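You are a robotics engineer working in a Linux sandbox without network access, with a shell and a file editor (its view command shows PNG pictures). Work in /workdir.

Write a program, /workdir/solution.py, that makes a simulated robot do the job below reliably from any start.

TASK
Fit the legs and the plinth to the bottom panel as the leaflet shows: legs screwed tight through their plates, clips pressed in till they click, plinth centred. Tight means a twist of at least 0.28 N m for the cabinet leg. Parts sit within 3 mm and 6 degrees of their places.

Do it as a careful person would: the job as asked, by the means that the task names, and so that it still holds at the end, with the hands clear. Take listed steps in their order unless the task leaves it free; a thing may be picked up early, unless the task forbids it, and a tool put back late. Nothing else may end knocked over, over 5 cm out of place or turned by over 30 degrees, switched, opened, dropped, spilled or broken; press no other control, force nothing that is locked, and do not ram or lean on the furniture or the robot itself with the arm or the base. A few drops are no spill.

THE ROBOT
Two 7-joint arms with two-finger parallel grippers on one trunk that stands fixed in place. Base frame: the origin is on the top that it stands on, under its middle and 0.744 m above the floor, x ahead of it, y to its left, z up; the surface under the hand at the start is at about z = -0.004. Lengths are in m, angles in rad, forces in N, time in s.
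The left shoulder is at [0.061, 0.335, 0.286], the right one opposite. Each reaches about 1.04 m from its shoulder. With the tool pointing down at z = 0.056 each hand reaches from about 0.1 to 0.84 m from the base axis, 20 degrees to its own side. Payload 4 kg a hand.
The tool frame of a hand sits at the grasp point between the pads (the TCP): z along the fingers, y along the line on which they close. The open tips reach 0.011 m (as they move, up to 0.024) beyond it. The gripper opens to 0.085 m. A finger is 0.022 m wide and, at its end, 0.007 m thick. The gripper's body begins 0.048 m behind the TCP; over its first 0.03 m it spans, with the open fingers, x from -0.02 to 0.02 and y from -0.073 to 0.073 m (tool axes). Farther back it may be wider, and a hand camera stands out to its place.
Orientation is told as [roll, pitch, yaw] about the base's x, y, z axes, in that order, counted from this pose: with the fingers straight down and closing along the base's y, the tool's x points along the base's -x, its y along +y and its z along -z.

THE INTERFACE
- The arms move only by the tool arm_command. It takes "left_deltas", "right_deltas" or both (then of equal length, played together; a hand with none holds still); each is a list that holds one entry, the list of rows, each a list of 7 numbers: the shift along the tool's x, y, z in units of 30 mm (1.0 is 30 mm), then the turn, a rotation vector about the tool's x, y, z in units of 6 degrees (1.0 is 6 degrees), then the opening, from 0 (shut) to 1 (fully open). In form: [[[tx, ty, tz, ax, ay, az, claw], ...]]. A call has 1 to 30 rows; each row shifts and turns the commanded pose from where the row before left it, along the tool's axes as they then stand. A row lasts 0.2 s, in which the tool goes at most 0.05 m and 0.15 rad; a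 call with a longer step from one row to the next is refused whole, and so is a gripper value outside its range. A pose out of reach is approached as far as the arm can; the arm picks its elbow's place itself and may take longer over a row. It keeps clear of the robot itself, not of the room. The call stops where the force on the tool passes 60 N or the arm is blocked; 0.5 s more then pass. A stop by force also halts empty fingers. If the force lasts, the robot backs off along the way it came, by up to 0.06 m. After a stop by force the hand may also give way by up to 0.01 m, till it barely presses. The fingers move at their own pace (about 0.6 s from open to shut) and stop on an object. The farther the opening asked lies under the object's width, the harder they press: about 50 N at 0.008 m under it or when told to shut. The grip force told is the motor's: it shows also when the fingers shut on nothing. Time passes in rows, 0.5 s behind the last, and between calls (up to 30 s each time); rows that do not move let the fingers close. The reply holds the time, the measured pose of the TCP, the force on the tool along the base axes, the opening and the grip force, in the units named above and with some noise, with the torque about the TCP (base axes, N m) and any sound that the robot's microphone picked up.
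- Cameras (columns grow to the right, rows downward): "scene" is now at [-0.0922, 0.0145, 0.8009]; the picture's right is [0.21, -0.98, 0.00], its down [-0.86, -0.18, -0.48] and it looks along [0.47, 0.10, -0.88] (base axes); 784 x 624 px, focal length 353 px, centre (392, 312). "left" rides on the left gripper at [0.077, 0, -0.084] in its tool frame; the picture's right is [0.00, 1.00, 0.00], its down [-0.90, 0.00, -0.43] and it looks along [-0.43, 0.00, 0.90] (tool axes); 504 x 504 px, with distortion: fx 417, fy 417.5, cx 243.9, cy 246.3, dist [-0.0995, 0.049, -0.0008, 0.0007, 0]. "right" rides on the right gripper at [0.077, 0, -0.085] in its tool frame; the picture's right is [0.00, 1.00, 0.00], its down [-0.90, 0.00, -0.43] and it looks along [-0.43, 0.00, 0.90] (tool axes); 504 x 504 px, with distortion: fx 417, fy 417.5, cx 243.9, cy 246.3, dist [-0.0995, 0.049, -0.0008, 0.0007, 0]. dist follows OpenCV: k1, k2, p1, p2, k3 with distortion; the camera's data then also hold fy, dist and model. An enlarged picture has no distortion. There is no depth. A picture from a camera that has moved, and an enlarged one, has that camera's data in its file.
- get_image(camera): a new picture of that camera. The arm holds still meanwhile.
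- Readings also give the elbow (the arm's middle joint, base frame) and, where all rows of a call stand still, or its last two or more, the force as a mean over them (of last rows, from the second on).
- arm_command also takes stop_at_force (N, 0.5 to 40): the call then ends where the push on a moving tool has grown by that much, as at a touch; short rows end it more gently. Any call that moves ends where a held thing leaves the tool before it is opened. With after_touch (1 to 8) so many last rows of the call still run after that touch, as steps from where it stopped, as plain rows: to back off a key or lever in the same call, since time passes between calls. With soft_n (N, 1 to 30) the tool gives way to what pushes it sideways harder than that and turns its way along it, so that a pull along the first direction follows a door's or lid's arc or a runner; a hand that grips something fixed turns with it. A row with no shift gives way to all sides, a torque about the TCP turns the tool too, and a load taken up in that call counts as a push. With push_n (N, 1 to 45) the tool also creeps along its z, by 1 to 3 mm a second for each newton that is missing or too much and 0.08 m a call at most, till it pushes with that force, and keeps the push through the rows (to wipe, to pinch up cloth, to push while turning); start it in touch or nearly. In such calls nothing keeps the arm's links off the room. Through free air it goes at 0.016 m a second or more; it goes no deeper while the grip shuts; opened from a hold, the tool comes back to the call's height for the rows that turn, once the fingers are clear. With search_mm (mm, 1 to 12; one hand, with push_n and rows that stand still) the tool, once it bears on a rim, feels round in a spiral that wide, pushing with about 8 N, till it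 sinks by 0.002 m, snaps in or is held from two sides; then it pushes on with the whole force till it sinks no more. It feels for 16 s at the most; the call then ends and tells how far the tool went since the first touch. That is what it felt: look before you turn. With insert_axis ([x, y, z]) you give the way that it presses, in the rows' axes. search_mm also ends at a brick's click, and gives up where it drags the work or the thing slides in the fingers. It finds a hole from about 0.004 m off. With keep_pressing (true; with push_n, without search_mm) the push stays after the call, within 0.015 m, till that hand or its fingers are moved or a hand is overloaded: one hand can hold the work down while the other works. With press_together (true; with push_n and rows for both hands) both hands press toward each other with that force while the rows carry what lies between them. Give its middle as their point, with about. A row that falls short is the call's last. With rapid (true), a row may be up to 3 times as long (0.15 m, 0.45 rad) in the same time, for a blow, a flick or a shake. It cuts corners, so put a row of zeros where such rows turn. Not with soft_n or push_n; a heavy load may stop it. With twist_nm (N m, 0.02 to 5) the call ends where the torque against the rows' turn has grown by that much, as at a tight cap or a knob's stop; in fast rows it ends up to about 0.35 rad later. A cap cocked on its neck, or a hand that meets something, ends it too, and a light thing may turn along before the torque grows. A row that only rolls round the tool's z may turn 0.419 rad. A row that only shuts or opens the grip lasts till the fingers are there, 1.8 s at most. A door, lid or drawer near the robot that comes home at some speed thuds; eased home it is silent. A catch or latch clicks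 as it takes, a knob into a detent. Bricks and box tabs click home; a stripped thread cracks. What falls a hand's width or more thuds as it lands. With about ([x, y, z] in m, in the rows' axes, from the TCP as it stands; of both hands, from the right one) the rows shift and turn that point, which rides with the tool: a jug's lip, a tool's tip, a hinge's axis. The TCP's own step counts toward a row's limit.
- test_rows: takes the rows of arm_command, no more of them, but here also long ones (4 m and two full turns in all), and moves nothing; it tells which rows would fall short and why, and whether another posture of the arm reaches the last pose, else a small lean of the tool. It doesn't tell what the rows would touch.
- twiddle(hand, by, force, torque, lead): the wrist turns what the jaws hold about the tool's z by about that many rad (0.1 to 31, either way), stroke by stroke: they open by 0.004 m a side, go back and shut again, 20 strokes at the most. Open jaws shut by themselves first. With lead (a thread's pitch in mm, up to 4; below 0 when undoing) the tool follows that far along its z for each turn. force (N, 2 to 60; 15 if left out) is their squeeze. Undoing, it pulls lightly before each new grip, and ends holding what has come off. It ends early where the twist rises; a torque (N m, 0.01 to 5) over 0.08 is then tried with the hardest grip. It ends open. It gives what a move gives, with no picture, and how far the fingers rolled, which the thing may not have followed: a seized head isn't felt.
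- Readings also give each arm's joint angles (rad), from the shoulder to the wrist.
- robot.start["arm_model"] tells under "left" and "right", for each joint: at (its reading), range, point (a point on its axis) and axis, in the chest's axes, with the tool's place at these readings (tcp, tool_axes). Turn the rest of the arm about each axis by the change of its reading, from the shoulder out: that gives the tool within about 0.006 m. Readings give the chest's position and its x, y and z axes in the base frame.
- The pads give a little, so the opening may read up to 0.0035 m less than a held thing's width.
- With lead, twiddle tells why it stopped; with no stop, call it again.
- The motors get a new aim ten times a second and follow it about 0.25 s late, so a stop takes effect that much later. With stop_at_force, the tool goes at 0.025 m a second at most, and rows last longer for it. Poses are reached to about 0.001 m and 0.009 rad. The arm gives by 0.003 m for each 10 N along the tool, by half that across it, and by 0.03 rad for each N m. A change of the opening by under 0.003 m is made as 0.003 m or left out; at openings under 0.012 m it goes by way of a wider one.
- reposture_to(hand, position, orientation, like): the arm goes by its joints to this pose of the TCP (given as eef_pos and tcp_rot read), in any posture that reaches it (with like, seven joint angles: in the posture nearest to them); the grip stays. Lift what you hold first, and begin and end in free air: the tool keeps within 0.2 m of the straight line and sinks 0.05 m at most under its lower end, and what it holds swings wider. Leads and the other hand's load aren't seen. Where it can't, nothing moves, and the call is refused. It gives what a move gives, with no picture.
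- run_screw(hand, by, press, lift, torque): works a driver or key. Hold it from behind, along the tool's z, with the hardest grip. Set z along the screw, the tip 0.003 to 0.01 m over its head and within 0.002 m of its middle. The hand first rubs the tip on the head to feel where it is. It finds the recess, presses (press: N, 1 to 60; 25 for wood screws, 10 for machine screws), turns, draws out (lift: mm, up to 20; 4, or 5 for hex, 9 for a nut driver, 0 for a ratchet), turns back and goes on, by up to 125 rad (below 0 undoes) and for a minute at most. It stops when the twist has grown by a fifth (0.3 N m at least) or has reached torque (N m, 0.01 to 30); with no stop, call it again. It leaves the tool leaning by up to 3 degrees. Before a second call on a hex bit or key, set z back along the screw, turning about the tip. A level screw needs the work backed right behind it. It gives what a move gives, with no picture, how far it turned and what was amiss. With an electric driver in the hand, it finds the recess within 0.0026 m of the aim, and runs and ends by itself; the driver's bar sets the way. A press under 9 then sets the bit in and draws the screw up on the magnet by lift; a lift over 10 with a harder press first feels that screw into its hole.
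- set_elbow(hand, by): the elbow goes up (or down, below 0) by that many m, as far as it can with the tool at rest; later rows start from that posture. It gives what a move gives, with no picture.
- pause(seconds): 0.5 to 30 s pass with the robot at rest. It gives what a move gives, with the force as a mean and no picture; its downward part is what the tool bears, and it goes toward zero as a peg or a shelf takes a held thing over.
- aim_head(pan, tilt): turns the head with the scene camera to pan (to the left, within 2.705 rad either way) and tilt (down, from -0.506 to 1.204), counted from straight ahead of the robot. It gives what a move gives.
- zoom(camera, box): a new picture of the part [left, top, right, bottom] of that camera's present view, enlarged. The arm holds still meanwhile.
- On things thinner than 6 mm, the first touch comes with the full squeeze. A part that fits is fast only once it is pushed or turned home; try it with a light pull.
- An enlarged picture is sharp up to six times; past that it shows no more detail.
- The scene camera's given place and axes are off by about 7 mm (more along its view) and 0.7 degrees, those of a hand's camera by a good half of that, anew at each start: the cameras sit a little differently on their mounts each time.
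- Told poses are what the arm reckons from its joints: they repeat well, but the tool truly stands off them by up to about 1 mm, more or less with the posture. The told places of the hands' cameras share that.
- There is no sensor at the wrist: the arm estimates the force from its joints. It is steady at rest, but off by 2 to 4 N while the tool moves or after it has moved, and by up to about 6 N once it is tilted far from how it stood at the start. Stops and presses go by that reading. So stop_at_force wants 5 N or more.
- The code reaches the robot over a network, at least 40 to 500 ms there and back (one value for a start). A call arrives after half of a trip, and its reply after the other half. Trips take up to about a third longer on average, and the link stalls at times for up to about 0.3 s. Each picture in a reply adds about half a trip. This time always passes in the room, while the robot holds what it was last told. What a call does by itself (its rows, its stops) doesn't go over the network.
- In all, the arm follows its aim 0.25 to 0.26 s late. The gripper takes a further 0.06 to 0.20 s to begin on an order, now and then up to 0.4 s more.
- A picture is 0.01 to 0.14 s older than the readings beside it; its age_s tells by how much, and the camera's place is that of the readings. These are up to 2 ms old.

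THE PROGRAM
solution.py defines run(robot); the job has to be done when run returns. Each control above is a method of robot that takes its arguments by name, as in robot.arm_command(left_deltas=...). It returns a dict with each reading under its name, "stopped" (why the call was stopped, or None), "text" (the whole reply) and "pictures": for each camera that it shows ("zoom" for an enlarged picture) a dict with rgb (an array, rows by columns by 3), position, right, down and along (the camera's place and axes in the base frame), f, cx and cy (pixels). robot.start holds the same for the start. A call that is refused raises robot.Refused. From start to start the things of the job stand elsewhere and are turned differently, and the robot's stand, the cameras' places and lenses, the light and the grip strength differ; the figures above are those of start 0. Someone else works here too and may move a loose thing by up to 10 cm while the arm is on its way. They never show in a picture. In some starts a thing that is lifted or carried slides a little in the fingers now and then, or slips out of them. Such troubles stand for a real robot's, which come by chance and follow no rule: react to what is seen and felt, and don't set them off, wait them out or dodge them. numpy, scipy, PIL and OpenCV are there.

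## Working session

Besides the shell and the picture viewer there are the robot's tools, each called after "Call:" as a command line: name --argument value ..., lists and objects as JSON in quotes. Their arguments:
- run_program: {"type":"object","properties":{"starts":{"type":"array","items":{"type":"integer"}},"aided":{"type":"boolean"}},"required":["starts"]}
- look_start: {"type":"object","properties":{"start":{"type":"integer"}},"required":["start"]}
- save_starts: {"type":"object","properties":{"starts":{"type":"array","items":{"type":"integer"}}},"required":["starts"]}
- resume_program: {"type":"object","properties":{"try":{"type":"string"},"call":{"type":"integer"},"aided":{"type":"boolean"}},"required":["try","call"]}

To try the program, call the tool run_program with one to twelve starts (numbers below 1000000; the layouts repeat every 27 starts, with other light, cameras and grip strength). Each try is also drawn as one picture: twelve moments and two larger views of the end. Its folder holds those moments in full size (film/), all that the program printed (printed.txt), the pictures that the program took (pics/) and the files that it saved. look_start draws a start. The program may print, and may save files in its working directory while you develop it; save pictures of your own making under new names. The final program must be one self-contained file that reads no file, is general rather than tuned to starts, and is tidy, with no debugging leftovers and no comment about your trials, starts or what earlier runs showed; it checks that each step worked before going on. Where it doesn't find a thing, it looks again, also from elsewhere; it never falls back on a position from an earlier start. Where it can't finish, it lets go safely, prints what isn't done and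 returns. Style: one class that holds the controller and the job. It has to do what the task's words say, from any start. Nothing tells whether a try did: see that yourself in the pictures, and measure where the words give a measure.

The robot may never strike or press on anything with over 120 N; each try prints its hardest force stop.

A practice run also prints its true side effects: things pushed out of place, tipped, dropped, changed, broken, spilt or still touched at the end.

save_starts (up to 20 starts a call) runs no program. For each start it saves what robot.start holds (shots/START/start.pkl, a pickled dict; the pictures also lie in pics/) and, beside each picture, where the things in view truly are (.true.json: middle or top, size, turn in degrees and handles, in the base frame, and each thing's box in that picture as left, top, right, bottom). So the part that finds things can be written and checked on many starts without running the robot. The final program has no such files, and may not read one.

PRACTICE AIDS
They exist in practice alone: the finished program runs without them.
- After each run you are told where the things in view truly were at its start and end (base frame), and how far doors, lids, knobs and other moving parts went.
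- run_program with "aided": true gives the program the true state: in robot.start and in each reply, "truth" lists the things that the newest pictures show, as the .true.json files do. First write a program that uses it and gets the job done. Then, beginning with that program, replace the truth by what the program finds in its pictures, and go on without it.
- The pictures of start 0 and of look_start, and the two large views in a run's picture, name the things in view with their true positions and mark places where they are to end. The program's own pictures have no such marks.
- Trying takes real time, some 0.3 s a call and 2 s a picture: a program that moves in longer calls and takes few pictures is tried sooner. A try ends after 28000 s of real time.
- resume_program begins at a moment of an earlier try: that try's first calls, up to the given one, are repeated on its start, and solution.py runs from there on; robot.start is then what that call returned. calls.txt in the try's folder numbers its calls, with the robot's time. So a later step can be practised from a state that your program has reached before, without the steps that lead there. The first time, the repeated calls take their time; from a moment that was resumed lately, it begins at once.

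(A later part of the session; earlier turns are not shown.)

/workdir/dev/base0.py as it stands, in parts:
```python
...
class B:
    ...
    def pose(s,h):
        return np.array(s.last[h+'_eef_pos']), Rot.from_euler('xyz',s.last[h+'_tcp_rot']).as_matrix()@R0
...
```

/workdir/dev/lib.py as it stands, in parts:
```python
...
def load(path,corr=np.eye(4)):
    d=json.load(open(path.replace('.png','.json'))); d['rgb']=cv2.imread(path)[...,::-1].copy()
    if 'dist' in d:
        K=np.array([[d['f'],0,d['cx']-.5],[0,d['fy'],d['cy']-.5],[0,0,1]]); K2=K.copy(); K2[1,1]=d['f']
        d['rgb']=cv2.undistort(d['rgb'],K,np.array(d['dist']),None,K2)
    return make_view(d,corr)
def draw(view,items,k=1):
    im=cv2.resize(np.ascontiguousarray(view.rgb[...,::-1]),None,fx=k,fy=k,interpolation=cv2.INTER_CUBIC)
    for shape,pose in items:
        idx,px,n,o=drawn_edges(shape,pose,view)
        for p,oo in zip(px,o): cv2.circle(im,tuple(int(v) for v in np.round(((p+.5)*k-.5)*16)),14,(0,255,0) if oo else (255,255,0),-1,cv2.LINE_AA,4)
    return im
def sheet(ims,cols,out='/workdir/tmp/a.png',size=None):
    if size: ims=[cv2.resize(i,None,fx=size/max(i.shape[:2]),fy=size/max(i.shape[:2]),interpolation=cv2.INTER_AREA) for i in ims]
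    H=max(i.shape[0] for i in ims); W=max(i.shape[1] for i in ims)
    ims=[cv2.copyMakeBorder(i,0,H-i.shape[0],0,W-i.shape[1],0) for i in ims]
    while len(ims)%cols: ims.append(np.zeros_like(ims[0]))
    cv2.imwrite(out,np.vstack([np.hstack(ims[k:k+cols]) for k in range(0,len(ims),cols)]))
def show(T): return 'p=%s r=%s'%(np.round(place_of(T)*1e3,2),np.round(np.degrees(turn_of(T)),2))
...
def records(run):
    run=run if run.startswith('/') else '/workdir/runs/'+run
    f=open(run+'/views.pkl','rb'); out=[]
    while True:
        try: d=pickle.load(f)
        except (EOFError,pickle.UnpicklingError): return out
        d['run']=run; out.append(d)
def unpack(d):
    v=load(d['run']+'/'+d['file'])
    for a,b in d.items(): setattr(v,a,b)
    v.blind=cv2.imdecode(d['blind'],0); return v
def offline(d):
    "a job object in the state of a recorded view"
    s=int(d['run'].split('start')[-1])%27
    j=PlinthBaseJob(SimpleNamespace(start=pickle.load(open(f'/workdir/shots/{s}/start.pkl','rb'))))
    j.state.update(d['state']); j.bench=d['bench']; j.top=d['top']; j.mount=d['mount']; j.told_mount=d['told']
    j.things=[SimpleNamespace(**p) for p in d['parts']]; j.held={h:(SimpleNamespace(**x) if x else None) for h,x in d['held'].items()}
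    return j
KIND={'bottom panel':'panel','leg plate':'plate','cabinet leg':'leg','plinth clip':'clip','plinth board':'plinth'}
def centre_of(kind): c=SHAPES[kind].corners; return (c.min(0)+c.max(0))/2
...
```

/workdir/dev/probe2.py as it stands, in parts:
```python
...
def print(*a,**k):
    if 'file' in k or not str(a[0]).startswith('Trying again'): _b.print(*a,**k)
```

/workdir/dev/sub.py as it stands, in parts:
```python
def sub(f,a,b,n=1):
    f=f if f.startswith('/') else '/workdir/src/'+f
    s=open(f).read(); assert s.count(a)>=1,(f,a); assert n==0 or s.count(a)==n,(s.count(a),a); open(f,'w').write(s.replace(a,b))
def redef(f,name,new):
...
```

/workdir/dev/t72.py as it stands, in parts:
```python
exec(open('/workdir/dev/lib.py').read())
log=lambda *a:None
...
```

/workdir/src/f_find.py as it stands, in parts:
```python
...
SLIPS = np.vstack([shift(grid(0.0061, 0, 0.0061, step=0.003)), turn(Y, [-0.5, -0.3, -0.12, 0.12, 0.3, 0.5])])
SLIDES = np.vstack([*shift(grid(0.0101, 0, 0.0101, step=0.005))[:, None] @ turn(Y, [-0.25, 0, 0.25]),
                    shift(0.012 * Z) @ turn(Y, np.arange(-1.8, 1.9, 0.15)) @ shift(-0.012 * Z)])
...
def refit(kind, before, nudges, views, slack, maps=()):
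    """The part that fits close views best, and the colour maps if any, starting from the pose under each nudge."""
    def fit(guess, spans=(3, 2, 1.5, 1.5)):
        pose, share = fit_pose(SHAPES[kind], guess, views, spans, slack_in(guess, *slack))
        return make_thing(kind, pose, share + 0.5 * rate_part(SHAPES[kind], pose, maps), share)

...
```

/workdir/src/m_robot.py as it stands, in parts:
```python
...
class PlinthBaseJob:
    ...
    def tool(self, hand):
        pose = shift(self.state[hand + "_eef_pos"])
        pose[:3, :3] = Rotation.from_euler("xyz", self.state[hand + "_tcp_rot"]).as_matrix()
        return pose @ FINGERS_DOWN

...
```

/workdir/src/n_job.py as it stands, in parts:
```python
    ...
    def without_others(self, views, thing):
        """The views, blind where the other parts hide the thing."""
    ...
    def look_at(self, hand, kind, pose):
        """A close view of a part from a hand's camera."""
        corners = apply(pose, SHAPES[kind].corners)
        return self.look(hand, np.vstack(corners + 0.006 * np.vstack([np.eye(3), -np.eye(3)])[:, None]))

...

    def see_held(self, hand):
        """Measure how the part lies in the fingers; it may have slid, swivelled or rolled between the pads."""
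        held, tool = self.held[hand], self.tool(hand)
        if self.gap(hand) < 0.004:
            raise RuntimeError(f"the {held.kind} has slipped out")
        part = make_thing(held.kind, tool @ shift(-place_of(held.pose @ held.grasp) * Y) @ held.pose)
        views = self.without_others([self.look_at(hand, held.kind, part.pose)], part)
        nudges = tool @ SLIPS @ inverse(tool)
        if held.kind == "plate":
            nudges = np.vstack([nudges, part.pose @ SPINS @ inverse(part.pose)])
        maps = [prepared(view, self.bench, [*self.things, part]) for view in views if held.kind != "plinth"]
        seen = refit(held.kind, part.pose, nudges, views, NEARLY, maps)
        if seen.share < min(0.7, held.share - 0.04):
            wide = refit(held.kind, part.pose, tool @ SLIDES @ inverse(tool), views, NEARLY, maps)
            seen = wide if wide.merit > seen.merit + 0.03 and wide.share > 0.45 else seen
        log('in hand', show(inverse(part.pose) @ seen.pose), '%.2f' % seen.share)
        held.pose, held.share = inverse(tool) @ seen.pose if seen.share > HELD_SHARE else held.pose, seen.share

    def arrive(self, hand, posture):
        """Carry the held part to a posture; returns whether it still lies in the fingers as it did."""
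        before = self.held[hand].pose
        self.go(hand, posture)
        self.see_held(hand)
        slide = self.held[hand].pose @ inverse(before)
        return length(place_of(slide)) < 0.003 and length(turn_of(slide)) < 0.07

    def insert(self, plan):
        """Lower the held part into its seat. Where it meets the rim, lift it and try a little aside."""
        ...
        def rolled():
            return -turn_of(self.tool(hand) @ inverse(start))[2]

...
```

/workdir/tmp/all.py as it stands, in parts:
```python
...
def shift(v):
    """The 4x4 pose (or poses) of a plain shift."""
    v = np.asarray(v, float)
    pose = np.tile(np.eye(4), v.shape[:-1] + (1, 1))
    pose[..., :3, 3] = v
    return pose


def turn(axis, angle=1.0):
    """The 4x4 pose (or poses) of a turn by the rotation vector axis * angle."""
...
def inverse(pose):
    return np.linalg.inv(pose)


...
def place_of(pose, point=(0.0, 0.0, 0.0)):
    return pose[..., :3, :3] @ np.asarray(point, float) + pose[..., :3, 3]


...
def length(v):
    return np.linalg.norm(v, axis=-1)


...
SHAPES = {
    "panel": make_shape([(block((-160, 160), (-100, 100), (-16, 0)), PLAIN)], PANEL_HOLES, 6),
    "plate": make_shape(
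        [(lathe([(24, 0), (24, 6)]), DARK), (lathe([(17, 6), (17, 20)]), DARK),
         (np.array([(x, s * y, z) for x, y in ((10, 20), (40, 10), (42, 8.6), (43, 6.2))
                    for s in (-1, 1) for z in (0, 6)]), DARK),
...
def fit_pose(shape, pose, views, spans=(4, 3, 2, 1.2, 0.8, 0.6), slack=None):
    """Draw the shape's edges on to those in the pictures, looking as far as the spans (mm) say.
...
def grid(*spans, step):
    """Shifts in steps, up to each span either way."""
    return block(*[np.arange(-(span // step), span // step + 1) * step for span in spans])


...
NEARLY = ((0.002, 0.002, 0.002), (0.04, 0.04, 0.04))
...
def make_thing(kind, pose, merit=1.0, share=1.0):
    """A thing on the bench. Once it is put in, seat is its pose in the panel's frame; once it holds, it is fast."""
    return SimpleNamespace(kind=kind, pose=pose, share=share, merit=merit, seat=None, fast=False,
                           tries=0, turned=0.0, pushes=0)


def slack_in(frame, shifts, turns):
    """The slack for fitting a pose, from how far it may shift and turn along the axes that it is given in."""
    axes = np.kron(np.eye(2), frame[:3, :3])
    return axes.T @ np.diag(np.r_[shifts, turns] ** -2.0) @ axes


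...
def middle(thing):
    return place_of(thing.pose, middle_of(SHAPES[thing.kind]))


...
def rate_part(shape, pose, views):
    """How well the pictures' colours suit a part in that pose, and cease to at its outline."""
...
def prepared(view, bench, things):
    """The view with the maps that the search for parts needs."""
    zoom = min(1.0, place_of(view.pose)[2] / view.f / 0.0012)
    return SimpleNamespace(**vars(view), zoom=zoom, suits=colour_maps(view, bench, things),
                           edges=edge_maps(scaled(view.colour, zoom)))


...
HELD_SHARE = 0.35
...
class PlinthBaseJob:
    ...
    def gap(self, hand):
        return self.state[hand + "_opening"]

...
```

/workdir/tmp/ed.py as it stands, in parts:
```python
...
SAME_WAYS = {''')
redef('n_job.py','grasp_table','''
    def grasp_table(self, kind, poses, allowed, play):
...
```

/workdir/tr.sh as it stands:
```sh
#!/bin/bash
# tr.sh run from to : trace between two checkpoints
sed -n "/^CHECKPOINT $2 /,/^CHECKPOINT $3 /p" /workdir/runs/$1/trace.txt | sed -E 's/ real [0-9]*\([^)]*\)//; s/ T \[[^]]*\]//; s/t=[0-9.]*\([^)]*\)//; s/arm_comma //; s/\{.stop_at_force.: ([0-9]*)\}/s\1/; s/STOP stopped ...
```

```bash
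cd /workdir && ./tr.sh 043_start100 782 911 120 | grep "^view\|^in hand\|^off\|^seen\|^pick\|^panel\|CHECK\|short" | head -34; ./tr.sh 043_start100 819 918 120 | grep "^in hand\|^off\|^SHORT\|^review\|CHECK" | tail -12; cat > dev/t73.py <<'EOF'
exec(open('/workdir/dev/lib.py').read())
log=lambda *a:None
run=sys.argv[1]; R=records(run); ims=[]
for n in map(int,sys.argv[2:]):
    d=R[n]; v=unpack(d); j=offline(d)
    items=[(SHAPES[h.kind],j.tool(k)@h.pose) for k,h in j.held.items() if h]
    im=draw(v,items); cv2.putText(im,str(n),(5,25),0,0.8,(0,0,255),2); ims.append(im)
    print(n,[(t['name'][-5:],t['centre'],t['yaw'],t['tilt']) for t in d['truth'] or [] if t['name']=='plinth clip'])
sheet(ims,3,size=400)
EOF
```

```text
CHECKPOINT 782 clip
view 188 left scan
view 189 left scan
view 190 left scan
seen clip p=(389.1 263.6 8.1) r=(79.8 49.1 48.6) 0.70 1.18 moved [-2.5433 -3.1262 -2.1664]
pick plan left 3.7 of 8.9 w31 [0. 0. 0.] p=(0.0 -17.7 8.5) r=(90.0 0.0 0.0)
view 191 left look_at
view 192 left look_at
CHECKPOINT 800 clip
view 193 left look_at
in hand p=(1.6 2.6 0.2) r=(-0.1 0.2 1.4) 0.91
view 194 left look_at
in hand p=(0.2 -0.2 0.2) r=(0.3 -0.2 0.4) 0.87
view 195 left look_at
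in hand p=(-0.1 0.0 0.3) r=(0.1 -0.0 0.0) 0.86
short of the part p=(0.3 -0.3 0.8) r=(-0.1 -0.0 0.3)
CHECKPOINT 813 clip
view 196 right look_at
in hand p=(0.3 -0.8 -1.7) r=(0.0 0.3 -0.7) 0.80
view 197 right look_at
in hand p=(1.4 8.9 4.0) r=(22.3 0.1 0.8) 0.57
CHECKPOINT 819 clip
view 198 right look_at
in hand p=(0.8 0.0 0.0) r=(0.0 0.0 -0.1) 0.56
view 199 right look_at
in hand p=(-0.1 0.6 -0.1) r=(1.7 -0.1 0.1) 0.69
view 200 right insert
view 201 right insert
panel p=(0.2 -0.7 -0.0) r=(0.0 -0.0 0.1) 0.71
view 202 right look_at
in hand p=(0.1 -0.1 -0.6) r=(0.8 -0.0 0.0) 0.75
off p=(0.1 0.7 9.7) r=(0.7 0.1 0.1)
view 203 right look_at
in hand p=(0.2 0.1 -0.2) r=(0.0 0.0 -0.1) 0.75
in hand p=(0.4 0.0 0.0) r=(-0.0 0.0 -0.0) 0.76
SHORT [-0.5239 -0.2288  9.5121]
in hand p=(0.5 0.1 0.1) r=(0.0 0.0 -0.0) 0.74
off p=(-3.2 1.0 9.6) r=(-0.1 -0.2 0.2)
in hand p=(0.4 -0.2 0.1) r=(-0.0 0.0 0.0) 0.76
SHORT [-0.0704  0.8443  9.8674]
in hand p=(0.2 -0.2 -6.6) r=(-0.3 0.2 -0.1) 0.80
off p=(-0.9 -1.9 3.3) r=(-0.4 0.1 0.2)
CHECKPOINT 911 clip
review clip p=(0.4 -0.1 -0.0) r=(-0.0 0.0 -0.6) 0.62
review clip p=(0.5 0.7 -0.0) r=(0.0 -0.0 -1.0) 0.37
CHECKPOINT 918 clip
```

```bash
cd /workdir && OMP_NUM_THREADS=1 python3 dev/t73.py 043_start100 196 197 199 201 202 228; grep -n "^SLIDES\|^SLIPS\|^SPINS\|^SHOVES\|^NEARLY\|^SLIDING" -A1 src/*.py | cut -c1-170; grep -n "def refit" -A26 src/f_find.py; grep -n '"clip"' src/b_shapes.py -A4
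```

```text
196 [(' clip', [0.486, -0.14, 0.216], -17.0, 75), (' clip', [0.241, 0.067, 0.021], 71.0, 0)]
197 [(' clip', [0.273, 0.162, 0.093], -108.0, 0), (' clip', [0.241, 0.067, 0.021], 71.0, 0)]
199 [(' clip', [0.281, 0.152, 0.1], -109.0, 19), (' clip', [0.241, 0.067, 0.021], 71.0, 0)]
201 [(' clip', [0.281, 0.159, 0.046], -109.0, 19), (' clip', [0.241, 0.067, 0.021], 71.0, 0)]
202 [(' clip', [0.281, 0.159, 0.028], -108.0, 21), (' clip', [0.241, 0.067, 0.021], 71.0, 0)]
228 [(' clip', [0.28, 0.158, 0.025], -109.0, 43), (' clip', [0.246, 0.064, 0.021], 71.0, 0)]
src/f_find.py:6:SLIDING = ((0.004, 0.004, 1e-5), (1e-4, 1e-4, 0.04))
src/f_find.py-7-FLOATING = ((0.004, 0.004, 0.004), (1e-4, 1e-4, 0.04))
src/f_find.py:8:NEARLY = ((0.002, 0.002, 0.002), (0.04, 0.04, 0.04))
src/f_find.py:9:SHOVES = shift(grid(0.0041, 0.0041, 0, step=0.004))
src/f_find.py:10:SLIPS = np.vstack([shift(grid(0.0061, 0, 0.0061, step=0.003)), turn(Y, [-0.5, -0.3, -0.12, 0.12, 0.3, 0.5])])
src/f_find.py:11:SLIDES = np.vstack([*shift(grid(0.0101, 0, 0.0101, step=0.005))[:, None] @ turn(Y, [-0.25, 0, 0.25]),
src/f_find.py-12-                    shift(0.012 * Z) @ turn(Y, np.arange(-1.8, 1.9, 0.15)) @ shift(-0.012 * Z)])
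src/f_find.py:13:SPINS = turn(Z, [-0.3, -0.16, -0.07, 0.07, 0.16, 0.3])
src/f_find.py-14-RESTING = {
197:def refit(kind, before, nudges, views, slack, maps=()):
198-    """The part that fits close views best, and the colour maps if any, starting from the pose under each nudge."""
199-    def fit(guess, spans=(3, 2, 1.5, 1.5)):
200-        pose, share = fit_pose(SHAPES[kind], guess, views, spans, slack_in(guess, *slack))
201-        return make_thing(kind, pose, share + 0.5 * rate_part(SHAPES[kind], pose, maps), share)
202-
203-    part = fit(before)
204-    for _ in range(3):
205-        best = max(map(fit, nudges @ part.pose), key=lambda other: other.merit - 3 * length(place_of(other.pose - part.pose)))
206-        if best.merit < part.merit + 0.02:
207-            break
208-        part = best
209-    part.pose = fit(part.pose, (1, 0.7, 0.6, 0.6)).pose
210-    if kind == "plinth":
211-        # Its long edges do not tell where it is along its length.
212-        part.pose = part.pose @ shift(place_of(inverse(part.pose) @ before) * X)
213-    return part
214-
215-
216-def fit_ends(pose, views):
217-    """The plinth's pose, slid along its length to where its ends are seen; and the share of their edges."""
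218-    ends = ends_of(SHAPES["plinth"])
219-    found, share = max((fit_pose(ends, guess, views, (3, 2, 1.5, 1.5), slack_in(guess, *SLIDING))
220-                        for guess in pose @ shift(grid(0.05, 0, 0, step=0.003))),
221-                       key=lambda fit: fit[1] - 4 * length(place_of(fit[0] - pose)))
222-    found = fit_pose(ends, found, views, (1, 1, 1), slack_in(found, *SLIDING))[0]
223-    return pose @ shift(place_of(inverse(pose) @ found) * X), share
90:    "clip": make_shape(
91-        [(block((-16.9, 16.9), ys, zs), RED)
92-         for ys, zs in (((-9.35, 9.35), (0.15, 4)), ((5.65, 9.35), (4, 23.85)), ((-9.35, -5.65), (4, 23.85)))]
93-        + [(lathe([(1.8, -7), (3, -5), (3, 0)], (x, 0), 12), RED) for x in (-11, 11)]),
94-    "plinth": make_shape([(block((-150, 150), (-5, 5), (0, 76)), PLAIN)], spacing=5),
```

View /workdir/tmp/a.png

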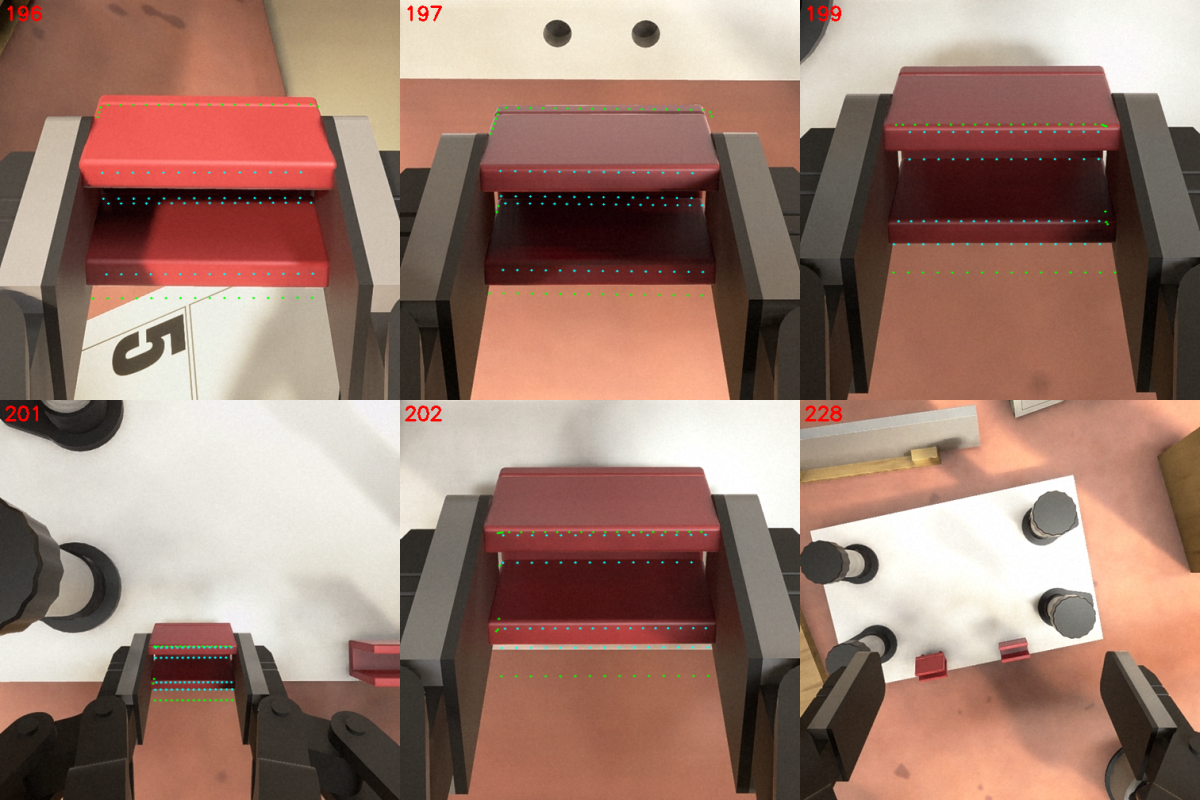

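```bash
cd /workdir && grep -n "^def prepared" -A42 src/*.py | cut -d- -f3- | cut -c1-150; grep -n "^def rate_part" -A22 src/*.py | cut -d- -f3-; grep -n "^def fit_pose" -A48 src/c_vision.py | cut -d- -f2-
```

```text
src/f_find.py:240:def prepared(view, bench, things):
    """The view with the maps that the search for parts needs."""
    zoom = min(1.0, place_of(view.pose)[2] / view.f / 0.0012)
    return SimpleNamespace(**vars(view), zoom=zoom, suits=colour_maps(view, bench, things),
                           edges=edge_maps(scaled(view.colour, zoom)))


def part_near(kinds, spot, views, top, tries):
    guesses = sorted([(*guess, kind) for kind in kinds for guess in guess_poses(kind, views[0], spot, top)[:tries - 1]],
                     key=lambda guess: -guess[0])
    return max((fit_part(kind, settle_depth(SHAPES[kind], pose, views), views) for _, pose, kind in guesses[:tries]),
               key=lambda part: part.merit)


def find_plinth(views, points, bench, top):
    """The best match for the plinth: on edge as in its rest, or else fallen on to something."""
    shape, found = SHAPES["plinth"], []
    for roll, lift in [(0, 0.006)] * 3 + FALLEN:
        guess = find_board("plinth", turn(X, roll), views, points, bench, top + lift, [] if roll else found).pose
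        useful = best_views(views, shape, guess, 5)
        if roll:
            part = polish(fit_part("plinth", guess, useful, 10), useful)
        else:
            part = refit("plinth", guess, SHOVES, useful, LEVEL, useful)
            part.merit *= 0.3 + np.mean([seen_share(view, shape, part.pose) for view in useful])
        part.merit *= apply(part.pose, shape.corners)[:, 2].min() > top - 0.015
        found.append(part)
        if part.merit > 1:
            break
    part = max(found, key=lambda other: other.merit)
    if part.pose[2, 2] < 0:
        part.pose = part.pose @ shift(2 * middle_of(shape)) @ turn(Y, np.pi)
    part.pose = fit_ends(part.pose, best_views(views, shape, part.pose, 3))[0]
    return part


def find_parts(views, known, barred, top):
    """The small parts in a scan that are not yet known, but for where the height map barred hides the bench."""
    view, found = views[0], []
    pixels = pixel_grid(view.blind.shape)[::4, ::4]
    hidden = sum(barred[cell_of(back_project(view, pixels, top + z))] > z for z in np.arange(0, 0.2, 0.03))
    free = (view.blind == 0) & (cv2.resize(hidden.astype(np.uint8), view.size) == 0)
    plain = view.suits[PLAIN]
src/f_find.py:115:def rate_part(shape, pose, views):
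    """How well the pictures' colours suit a part in that pose, and cease to at its outline."""
    rates = []
    for view in views:
        eye = place_of(inverse(pose) @ view.pose)
        index = np.flatnonzero(((eye - shape.skin) * shape.outward).sum(1) > 0)
        index = index[~crossed(shape.solids, shape.skin[index], eye)]
        pixels = project(view, apply(pose, shape.skin[index]))
        index, pixels = index[in_sight(view, pixels)], pixels[in_sight(view, pixels)].round().astype(int)
        if len(index) > 20:
            inner = silhouette(view, shape, pose, 0.002)
            outer = silhouette(view, shape, pose, 0.007) & ~inner & (view.blind == 0)
            beyond = view.suits[shape.colour.min()][outer]
            rates.append(view.suits[shape.colour[index], pixels[:, 1], pixels[:, 0]].mean() - beyond.sum() / (len(beyond) + 1))
    return np.mean(rates) if rates else 0.0


def silhouette(view, shape, pose, margin):
    mask = np.zeros(view.blind.shape, np.uint8)
    width = int(2 * margin * view.f / length(place_of(pose) - place_of(view.pose))) + 1
    for corners in shape.pieces:
        hull = cv2.convexHull(project(view, apply(pose, corners)).clip(-9999, 9999).round().astype(np.int32))
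        cv2.fillConvexPoly(mask, hull, 1)
101:def fit_pose(shape, pose, views, spans=(4, 3, 2, 1.2, 0.8, 0.6), slack=None):
    """Draw the shape's edges on to those in the pictures, looking as far as the spans (mm) say.

    slack is the 6x6 stiffness that ties the pose (shift and turn in its own frame) to the first guess.
    Returns the pose and the share of the edges that were found in place.
    """
    guess = pose
    slack = np.diag([0.02 ** -2] * 3 + [0.4 ** -2] * 3) if slack is None else slack
    share = 0.0
    for span in np.array(spans) * 1e-3:
        off = inverse(guess) @ pose
        matrix, vector = slack.copy(), -slack @ np.r_[place_of(off), turn_of(off)]
        found = total = 0.0
        for view in views:
            index, pixels, normals, outline = drawn_edges(shape, pose, view)
            if len(index) < 8:
                continue
            points = shape.edge[index]
            scale = view.f / length(apply(pose, points) - place_of(view.pose)).mean()
            reach = max(span * scale, 2.5)
            offset, contrast = find_edges(view.soft, pixels, normals, reach)
            worth = np.where(outline, 1.0, 0.5)
            window = reach * (0.4 + 250 * max(span - 0.003, 0))
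            trust = contrast ** 2 / (contrast ** 2 + 0.04 ** 2) / (1 + (offset / window) ** 2) ** 2
            moves = [np.broadcast_to(axis, points.shape) for axis in np.eye(3)] + [np.cross(axis, points) for axis in np.eye(3)]
            slopes = np.stack([((project(view, apply(pose, points + 1e-5 * move)) - pixels) * normals).sum(1) * 1e5
                               for move in moves], 1)
            weighted = slopes.T * worth * trust / reach ** 2
            matrix += weighted @ slopes
            vector += weighted @ offset
            found, total = found + worth @ trust, total + worth.sum()
        if total == 0:
            return guess, 0.0
        step = np.linalg.solve(matrix, vector)
        pose, share = pose @ shift(step[:3]) @ turn(step[3:]), found / max(total, 40)
    return pose, share


def scaled(image, zoom):
    return cv2.resize(image, None, fx=zoom, fy=zoom, interpolation=cv2.INTER_AREA)


def edge_maps(image):
    """For eight directions, how near each pixel is to an edge across it."""
    image = (image - 0.8 * cv2.GaussianBlur(image, (0, 0), 2)) * np.float32([1.3, 2.2, 1.6])
    across, down = (cv2.Sobel(image, cv2.CV_32F, k, 1 - k, scale=0.25) for k in (1, 0))
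    cosine, sine = (across ** 2 - down ** 2).sum(2), (2 * across * down).sum(2)
    power = np.hypot(cosine, sine) + 1e-9
    maps = []
```

```bash
cd /workdir && cat > dev/t74.py <<'EOF'
exec(open('/workdir/dev/lib.py').read())
log=lambda *a:None
NAME={v:k for k,v in KIND.items()}
cases=[]
for run in sorted(glob.glob('/workdir/runs/0[234]*')):
    if not os.path.exists(run+'/views.pkl') or int(os.path.basename(run)[:3])<25: continue
    R=records(run); bad={}
    for a,b in zip(R,R[1:]):
        h=a['camera']
        if a['why']!='look_at' or not a['truth'] or not a['held'].get(h) or not b['held'].get(h): continue
        k=a['held'][h]['kind']; T=a['tool']@b['held'][h]['pose']; c=place_of(T,centre_of(k))
        tr=[t for t in a['truth'] if t['name']==NAME[k]]
        if not tr or k=='plinth': continue
        t=min(tr,key=lambda t:length(np.array(t['centre'])-c)); e=length(np.array(t['centre'])-c)*1e3
        tilt=np.degrees(np.arccos(T[2,2].clip(-1,1))); dt=abs(tilt-t['tilt'])
        cases.append((os.path.basename(run),a['n'],k,e,dt,b['held'][h]['share'],t['tilt']))
        if t['tilt']<40 and (e>4.5 or dt>7): bad.setdefault(k,[]).append('%d:%.0f/%.0f/%.2f'%(a['n'],e,dt,b['held'][h]['share']))
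    if bad: print(os.path.basename(run),{k:(len(v),v[:4]) for k,v in bad.items()})
pickle.dump(cases,open('/workdir/tmp/heldcases.pkl','wb'))
for k in ('plate','leg','clip'):
    E=np.array([c[3:6] for c in cases if c[2]==k and c[6]<40]); print(k,len(E),np.percentile(E,[50,90,97],axis=0).T.round(2).tolist())
EOF
OMP_NUM_THREADS=1 python3 dev/t74.py; grep -n "^def colour_maps" -A26 src/f_find.py | cut -d- -f2-
```

```text
025_start31 {'plate': (20, ['46:7/4/0.61', '47:7/4/0.63', '48:7/4/0.70', '49:7/4/0.66'])}
025_start37 {'clip': (3, ['226:9/9/0.64', '227:9/9/0.67', '228:8/9/0.69'])}
025_start41 {'clip': (4, ['158:5/15/0.82', '159:5/15/0.82', '162:4/15/0.80', '163:4/15/0.81'])}
026_start43 {'plate': (4, ['59:5/12/0.59', '60:6/12/0.60', '61:2/11/0.69', '62:2/11/0.24'])}
026_start44 {'leg': (1, ['124:11/0/0.56'])}
026_start45 {'leg': (3, ['86:64/87/0.20', '87:65/76/0.25', '88:71/64/0.23'])}
031_start30 {'plate': (10, ['54:6/13/0.41', '55:5/13/0.08', '56:5/13/0.19', '57:5/14/0.21']), 'clip': (23, ['231:4/11/0.65', '234:4/10/0.70', '235:5/9/0.69', '236:5/9/0.21'])}
031_start36 {'plate': (12, ['59:15/30/0.37', '60:10/30/0.52', '61:8/23/0.44', '62:6/17/0.46'])}
031_start53 {'leg': (4, ['128:43/28/0.39', '129:43/29/0.26', '132:43/29/0.35', '133:43/29/0.26'])}
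033_start69 {'leg': (1, ['98:48/70/0.18'])}
038_start75 {'plate': (1, ['60:5/6/0.70'])}
038_start86 {'plate': (1, ['84:1/9/0.77'])}
042_start83 {'plate': (2, ['45:6/12/0.66', '46:6/12/0.67'])}
043_start100 {'clip': (27, ['197:8/22/0.57', '198:8/22/0.56', '199:8/14/0.69', '202:7/17/0.75'])}
043_start108 {'plate': (2, ['55:5/14/0.60', '56:5/13/0.57'])}
043_start93 {'clip': (2, ['170:3/7/0.77', '171:4/7/0.78'])}
plate 539 [[1.3, 3.79, 6.44], [0.57, 3.91, 12.56], [0.78, 0.88, 0.89]]
leg 292 [[1.23, 2.26, 5.8], [0.68, 1.24, 4.54], [0.79, 0.86, 0.89]]
clip 240 [[2.1, 7.44, 8.15], [0.76, 17.22, 18.96], [0.78, 0.92, 0.94]]
101:def colour_maps(view, bench, things):
    """How well each pixel suits a dark, a red and a metal surface, against the bare bench's own colour."""
    bright, red, yellow = cv2.split(cv2.GaussianBlur(view.colour, (0, 0), 1.0))
    depth = back_project(view, pixel_grid(view.blind.shape), 0) @ bench.way
    bare = (red + yellow > 0.17) & (view.blind == 0) & (depth > bench.front) & (depth < bench.back)
    for thing in things:
        bare &= ~silhouette(view, SHAPES[thing.kind], thing.pose, 0.005)
    usual = np.median(view.colour[bare][::7], axis=0) if bare.mean() > 0.01 else np.array([4.8, 0.25, 0.25])
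    plain = ((0.62 - (red + yellow) / (usual[1] + usual[2])) / 0.25).clip(0, 1) * (red + yellow > -0.45)
    dark = ((usual[0] + 0.35 - bright) / 0.4).clip(0, 1)
    ruddy = ((red - 0.6 * yellow - max(usual[1] - 0.6 * usual[2], 0.08) - 0.09) / 0.15).clip(0, 1)
    return np.array([plain * dark, ruddy, plain], np.float32)


def rate_part(shape, pose, views):
    """How well the pictures' colours suit a part in that pose, and cease to at its outline."""
    rates = []
    for view in views:
        eye = place_of(inverse(pose) @ view.pose)
        index = np.flatnonzero(((eye - shape.skin) * shape.outward).sum(1) > 0)
        index = index[~crossed(shape.solids, shape.skin[index], eye)]
        pixels = project(view, apply(pose, shape.skin[index]))
        index, pixels = index[in_sight(view, pixels)], pixels[in_sight(view, pixels)].round().astype(int)
        if len(index) > 20:
            inner = silhouette(view, shape, pose, 0.002)
            outer = silhouette(view, shape, pose, 0.007) & ~inner & (view.blind == 0)
            beyond = view.suits[shape.colour.min()][outer]
```

```bash
cd /workdir && cat > dev/t75.py <<'EOF'
exec(open('/workdir/dev/lib.py').read())
log=lambda *a:None
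NAME={v:k for k,v in KIND.items()}
ims=[]
for run,n in [('025_start37',226),('025_start41',158),('031_start30',231),('043_start100',197),('043_start100',202),('043_start93',170)]:
    R=records(run); d=R[n]; v=unpack(d); j=offline(d); h=d['camera']; held=j.held[h]; tool=v.tool; k=held.kind
    part=make_thing(k,tool@shift(-place_of(held.pose@held.grasp)*Y)@held.pose)
    views=j.without_others([v],part); maps=[prepared(x,j.bench,[*j.things,part]) for x in views]
    t=min([t for t in d['truth'] if t['name']==NAME[k]],key=lambda t:length(np.array(t['centre'])-middle(part)))
    def err(T): return length(np.array(t['centre'])-place_of(T,centre_of(k)))*1e3,abs(np.degrees(np.arccos(T[2,2].clip(-1,1)))-t['tilt'])
    F=[]
    for g in np.vstack(shift(grid(0.0101,0,0.0101,step=0.0033))[:,None]@turn(Y,[-.4,-.2,0,.2,.4])):
        g=tool@g@inverse(tool)@part.pose
        p,s=fit_pose(SHAPES[k],g,views,(3,2,1.5,1.5),slack_in(g,*NEARLY)); p2,s2=fit_pose(SHAPES[k],p,views,(1,.7,.6,.6),slack_in(p,*NEARLY))
        F.append((s+0.5*rate_part(SHAPES[k],p,maps),s,s2,rate_part(SHAPES[k],p,maps),*err(p2),p2))
    F.sort(key=lambda f:-f[0]); got=tool@R[n+1]['held'][h]['pose']
    print(run,n,'prior %.0f/%.0f'%err(part.pose),'got %.0f/%.0f s%.2f r%.2f'%(*err(got),R[n+1]['held'][h]['share'],rate_part(SHAPES[k],got,maps)))
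    seen=[]
    for f in F:
        if all(length(place_of(f[-1]-o[-1]))>0.003 for o in seen): seen.append(f)
    print('   ',' | '.join('m%.2f s%.2f,%.2f r%.2f e%.0f/%.0f'%f[:6] for f in seen[:4]))
    ims+=[draw(views[0],[(SHAPES[k],got)]),draw(views[0],[(SHAPES[k],F[0][-1])]),cv2.cvtColor((maps[0].suits[1]*200*(views[0].blind==0)+50*(views[0].blind==0)).astype(np.uint8),cv2.COLOR_GRAY2BGR)]
sheet(ims,6,size=300)
EOF
OMP_NUM_THREADS=1 python3 dev/t75.py
```

```text
025_start37 226 prior 10/10 got 9/9 s0.64 r0.34
    m1.11 s0.71,0.47 r0.80 e2/1 | m1.00 s0.76,0.58 r0.49 e13/19 | m0.98 s0.68,0.59 r0.61 e9/18 | m0.97 s0.59,0.45 r0.76 e5/4
025_start41 158 prior 3/1 got 5/15 s0.82 r0.68
    m1.11 s0.74,0.73 r0.73 e10/20 | m1.09 s0.67,0.63 r0.83 e7/11 | m1.07 s0.63,0.68 r0.87 e8/0 | m1.05 s0.70,0.67 r0.70 e18/24
031_start30 231 prior 4/12 got 4/11 s0.65 r0.82
    m1.18 s0.79,0.64 r0.79 e3/0 | m1.06 s0.66,0.55 r0.79 e1/11 | m1.04 s0.64,0.51 r0.79 e6/0 | m0.97 s0.58,0.50 r0.78 e14/0
043_start100 197 prior 3/0 got 8/22 s0.57 r0.87
    m1.04 s0.58,0.51 r0.94 e8/24 | m1.00 s0.52,0.51 r0.96 e11/24 | m0.99 s0.51,0.42 r0.95 e8/24 | m0.98 s0.50,0.40 r0.96 e15/24
043_start100 202 prior 8/18 got 7/17 s0.75 r0.64
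    m1.27 s0.89,0.81 r0.77 e2/0 | m1.08 s0.72,0.67 r0.72 e8/17 | m0.99 s0.61,0.61 r0.77 e14/13 | m0.99 s0.60,0.59 r0.78 e8/12
043_start93 170 prior 1/1 got 3/7 s0.77 r0.38
    m0.84 s0.63,0.58 r0.40 e1/0 | m0.78 s0.55,0.52 r0.46 e7/22 | m0.77 s0.60,0.57 r0.35 e4/0 | m0.73 s0.50,0.45 r0.48 e16/0
```

View /workdir/tmp/a.png

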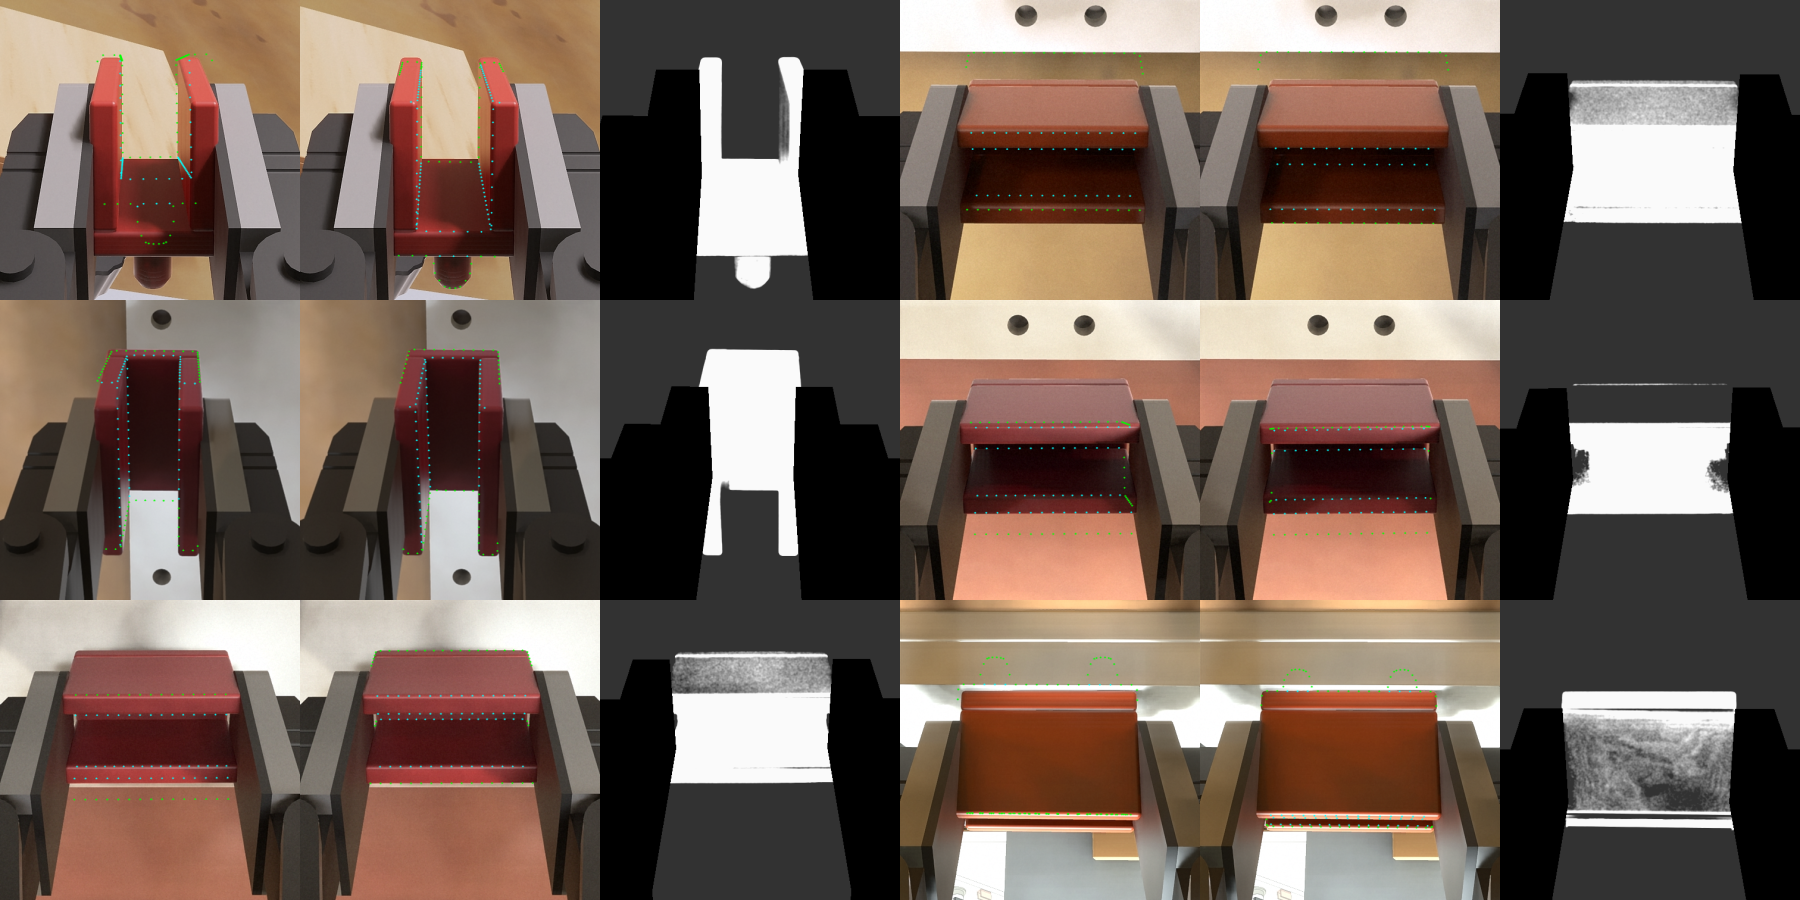

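```bash
cd /workdir && cat > dev/t76.py <<'EOF'
exec(open('/workdir/dev/lib.py').read())
log=lambda *a:None
NAME={v:k for k,v in KIND.items()}
kind,variant=sys.argv[1:3]
if variant=='b':
    exec(open('/workdir/src/f_find.py').read().split('def refit')[1].split('\ndef ')[0].join(['def refit','']).replace('part = fit(before)','part = max(fit(before), fit(before, (1.5, 1.5, 1.5)), key=lambda other: other.merit)'))
cases=[c for c in pickle.load(open('/workdir/tmp/heldcases.pkl','rb')) if c[2]==kind]
out=[];last=None;t0=time.process_time()
for run,n,k,e0,dt0,s0,tilt in cases:
    if run!=last: R=records(run); last=run; cnt=0
    d=R[n]; h=d['camera']; held=SimpleNamespace(**d['held'][h]); tool=d['tool']
    t=min([t for t in d['truth'] if t['name']==NAME[k]],key=lambda t:length(np.array(t['centre'])-place_of(tool@held.pose)))
    def err(T): return length(np.array(t['centre'])-place_of(T,centre_of(k)))*1e3,abs(np.degrees(np.arccos(T[2,2].clip(-1,1)))-t['tilt'])
    if err(tool@held.pose)[1]>7:
        cnt+=1
        if cnt>3: continue
    v=unpack(d); j=offline(d); j.look_at=lambda *a:v
    j.see_held(h); out.append((run,n,*err(tool@j.held[h].pose),tilt))
E=np.array([o[2:] for o in out]); print(variant,len(E),'%.1fs'%((time.process_time()-t0)/len(E)),np.percentile(E[:,:2],[50,90,97],axis=0).T.round(2).tolist())
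print(' '.join('%s#%d:%.0f/%.0f'%(o[0].replace('_start','/'),*o[1:4]) for o in out if o[3]>6))
EOF
export OMP_NUM_THREADS=1; (timeout 560 python3 dev/t76.py clip a > tmp/a.txt 2>&1 &  timeout 560 python3 dev/t76.py clip b > tmp/b.txt 2>&1; wait); tail -3 tmp/a.txt tmp/b.txt
```

```text
tail: option used in invalid context -- 3
```

```bash
cd /workdir && cat tmp/a.txt tmp/b.txt | cut -c1-900
```

```text
a 443 0.6s [[1.5, 3.2, 4.08], [0.52, 1.72, 8.45]]
025/37#226:4/8 025/37#227:4/8 025/37#228:3/9 025/41#158:5/15 025/41#159:5/15 025/41#162:4/15 025/41#163:4/15 026/59#244:4/6 031/30#228:6/9 031/30#229:3/10 031/30#230:3/9 031/30#231:4/11 043/100#197:8/22 043/100#198:8/22 043/100#199:8/14 043/100#202:7/17 043/93#170:3/7 043/93#171:4/7
b 443 0.6s [[1.51, 3.16, 4.08], [0.51, 1.57, 7.34]]
025/37#226:4/8 025/37#227:4/8 025/37#228:3/9 025/41#159:5/15 025/41#163:4/15 026/59#244:4/6 031/30#228:6/9 031/30#229:3/10 031/30#230:3/9 031/30#231:4/11 043/100#197:8/22 043/100#198:8/22 043/100#199:8/14 043/100#202:7/17 043/93#170:3/7 043/93#171:4/7
```

```bash
cd /workdir && python3 - <<'EOF'
import sys; sys.path.insert(0,'dev')
from sub import *
sub('f_find.py','    part = fit(before)\n','    part = max(fit(before), fit(before, (1.5, 1.5, 1.5)), key=lambda other: other.merit)\n')
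sub('n_job.py','''    def see_held(self, hand):
''','''    def see_held(self, hand, in_doubt=False):
''')
sub('n_job.py','''        if seen.share < min(0.7, held.share - 0.04):
''','''        if in_doubt or seen.share < min(0.7, held.share - 0.04):
''')
sub('/workdir/dev/t76.py','j.see_held(h);','j.see_held(h,variant in "cd");')
sub('/workdir/dev/t76.py','cases=[c for','''if variant=='d': SLIDES=np.vstack([*shift(grid(0.0101,0,0.0101,step=0.0033))[:,None]@turn(Y,[-.3,0,.3]),SLIDES[75:]])
cases=[c for''')
sub('/workdir/dev/t76.py',"    v=unpack(d)","    if dt0<5 and n%int(sys.argv[3]): continue\n    v=unpack(d)")
EOF
export OMP_NUM_THREADS=1; (timeout 570 python3 dev/t76.py clip c 4 > tmp/a.txt 2>&1 &  timeout 570 python3 dev/t76.py clip d 4 > tmp/b.txt 2>&1; wait); cat tmp/a.txt tmp/b.txt | cut -c1-700
```

```text
c 115 2.0s [[1.72, 3.79, 7.38], [0.53, 5.4, 15.04]]
025/41#159:5/15 025/41#163:4/15 026/59#244:4/6 031/30#228:6/9 042/83#196:4/15 043/100#197:8/22 043/100#198:8/22 043/100#199:8/14 043/100#202:7/17 043/93#170:3/7 043/93#171:4/7
d 115 2.9s [[1.76, 4.26, 7.71], [0.62, 5.94, 17.48]]
025/41#159:5/15 025/41#162:4/15 025/41#163:4/15 026/44#184:11/18 026/59#244:4/6 031/30#228:5/18 043/100#197:8/22 043/100#198:8/22 043/100#199:8/14 043/100#202:7/17 043/93#170:4/16 043/93#171:4/7
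```

```bash
cd /workdir && cat > dev/t77.py <<'EOF'
exec(open('/workdir/dev/lib.py').read())
NAME={v:k for k,v in KIND.items()}
cases=pickle.load(open('/workdir/tmp/heldcases.pkl','rb')); last=None; S={}
for run,n,k,e0,dt0,s0,tilt in cases:
    if run!=last: R=records(run); last=run
    d=R[n]; h=d['camera']; held=SimpleNamespace(**d['held'][h]); T=d['tool']@inverse(held.grasp)
    S.setdefault((k,round(d['state'][h+'_opening']*200)*5),[]).append((abs(np.degrees(np.arccos(T[2,2].clip(-1,1)))-tilt),dt0))
for k,v in sorted(S.items()):
    v=np.array(v); print(k,len(v),'nominal',np.histogram(v[:,0],[0,2,4,7,12,20,180])[0],'fitted',np.histogram(v[:,1],[0,2,4,7,12,20,180])[0])
EOF
OMP_NUM_THREADS=1 python3 dev/t77.py
```

```text
('clip', 20) 199 nominal [197   2   0   0   0   0] fitted [167   0   2  30   0   0]
('clip', 30) 20 nominal [16  2  2  0  0  0] fitted [20  0  0  0  0  0]
('clip', 35) 272 nominal [247  12  12   1   0   0] fitted [224   8   6   3  29   2]
('leg', 5) 3 nominal [3 0 0 0 0 0] fitted [2 0 0 1 0 0]
('leg', 30) 14 nominal [14  0  0  0  0  0] fitted [14  0  0  0  0  0]
('leg', 40) 563 nominal [491  61   4   0   3   4] fitted [549   2   4   0   0   8]
('leg', 45) 4 nominal [4 0 0 0 0 0] fitted [4 0 0 0 0 0]
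('leg', 65) 4 nominal [4 0 0 0 0 0] fitted [4 0 0 0 0 0]
('plate', 30) 170 nominal [114   6   7   7  28   8] fitted [126  13  19   2   6   4]
('plate', 35) 371 nominal [330  17   3   4  17   0] fitted [344  10   1   5  11   0]
('plate', 45) 24 nominal [24  0  0  0  0  0] fitted [24  0  0  0  0  0]
('plate', 50) 1 nominal [0 1 0 0 0 0] fitted [1 0 0 0 0 0]
```

```bash
cd /workdir && python3 - <<'EOF'
import sys; sys.path.insert(0,'dev')
from sub import *
sub('f_find.py','''SPINS = turn(Z''','''CLIP_SLIDES = shift(grid(0.0101, 0, 0.0101, step=0.002))
SPINS = turn(Z''')
redef('n_job.py','see_held','''
    def see_held(self, hand, in_doubt=False):
        """Measure how the part lies in the fingers. Any may have slid; a round one may also have swivelled or rolled."""
        held, tool = self.held[hand], self.tool(hand)
        if self.gap(hand) < 0.004:
            raise RuntimeError(f"the {held.kind} has slipped out")
        part = make_thing(held.kind, tool @ shift(-place_of(held.pose @ held.grasp) * Y) @ held.pose)
        near, far = tool @ SLIPS @ inverse(tool), tool @ SLIDES @ inverse(tool)
        if held.kind == "plate":
            near = np.vstack([near, part.pose @ SPINS @ inverse(part.pose)])
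        elif held.kind == "clip":
            square = make_thing("clip", tool @ inverse(held.grasp))
            part.pose = shift(middle(part) - middle(square)) @ square.pose
            near, far = near[SLIPS[:, 0, 0] == 1], tool @ CLIP_SLIDES @ inverse(tool)
        views = self.without_others([self.look_at(hand, held.kind, part.pose)], part)
        maps = [prepared(view, self.bench, [*self.things, part]) for view in views if held.kind != "plinth"]
        seen = refit(held.kind, part.pose, near, views, NEARLY, maps)
        if in_doubt or seen.share < min(0.7, held.share - 0.04):
            wide = refit(held.kind, part.pose, far, views, NEARLY, maps)
            seen = wide if wide.merit > seen.merit + 0.03 and wide.share > 0.45 else seen
        log('in hand', show(inverse(part.pose) @ seen.pose), '%.2f' % seen.share)
        held.pose, held.share = inverse(tool) @ seen.pose if seen.share > HELD_SHARE else held.pose, seen.share
''')
sub('/workdir/dev/t76.py',"if o[3]>6))","if o[3]>5 or (o[2]>4.5 and o[4]<10)))")
EOF
export OMP_NUM_THREADS=1; (timeout 570 python3 dev/t76.py clip a 1 > tmp/a.txt 2>&1 &  timeout 570 python3 dev/t76.py clip c 2 > tmp/b.txt 2>&1; wait); cat tmp/a.txt tmp/b.txt | cut -c1-700
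```

```text
a 443 0.5s [[1.49, 2.97, 4.28], [0.46, 1.18, 1.87]]
025/41#159:8/0 025/41#162:7/0 026/44#183:5/1 026/48#189:5/2 026/48#190:5/2 026/48#192:5/2 026/59#243:4/5 026/59#244:4/6 043/100#197:5/1 043/103#187:5/1
c 231 2.4s [[1.6, 3.35, 4.45], [0.45, 1.21, 2.07]]
025/41#159:8/0 025/41#162:7/0 026/48#190:5/2 026/48#192:5/2 026/59#244:4/6 043/100#197:5/1
```

```bash
cd /workdir && python3 - <<'EOF'
import sys; sys.path.insert(0,'dev')
from sub import *
sub('n_job.py','''0.01)
            self.see_held(hand)
        held.final, self.panel.share''','''0.01)
            self.see_held(hand, in_doubt=True)
        held.final, self.panel.share''')
EOF
export OMP_NUM_THREADS=1; (timeout 570 python3 dev/t76.py plate a 8 > tmp/a.txt 2>&1 &  timeout 570 python3 dev/t76.py plate c 8 > tmp/b.txt 2>&1; wait); cat tmp/a.txt tmp/b.txt | cut -c1-800
```

```text
a 94 1.0s [[1.23, 5.35, 6.56], [0.68, 11.93, 16.32]]
025/31#48:7/4 025/31#56:6/5 025/31#64:6/4 026/43#59:5/12 026/43#60:6/12 026/43#61:2/11 026/43#62:2/10 031/30#55:1/13 031/30#57:3/13 031/36#45:2/7 031/36#46:1/6 031/36#60:10/30 031/36#61:8/23 031/36#62:4/23 031/36#68:2/5 038/75#60:5/6 038/75#61:3/6 038/86#84:1/9 042/83#45:6/12 042/83#46:6/12 043/108#55:5/14 043/108#56:5/13
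c 94 2.5s [[1.13, 4.71, 6.37], [0.62, 6.59, 12.87]]
025/31#48:7/4 025/31#56:6/5 025/31#64:6/4 026/43#59:5/12 026/43#60:6/12 026/43#62:2/10 031/36#45:2/7 031/36#46:1/6 031/36#61:8/23 031/36#62:4/23 031/36#68:2/5 038/75#60:5/6 038/75#61:3/6 038/86#84:1/9 042/83#45:6/12 042/83#46:6/12 043/108#55:5/14
```

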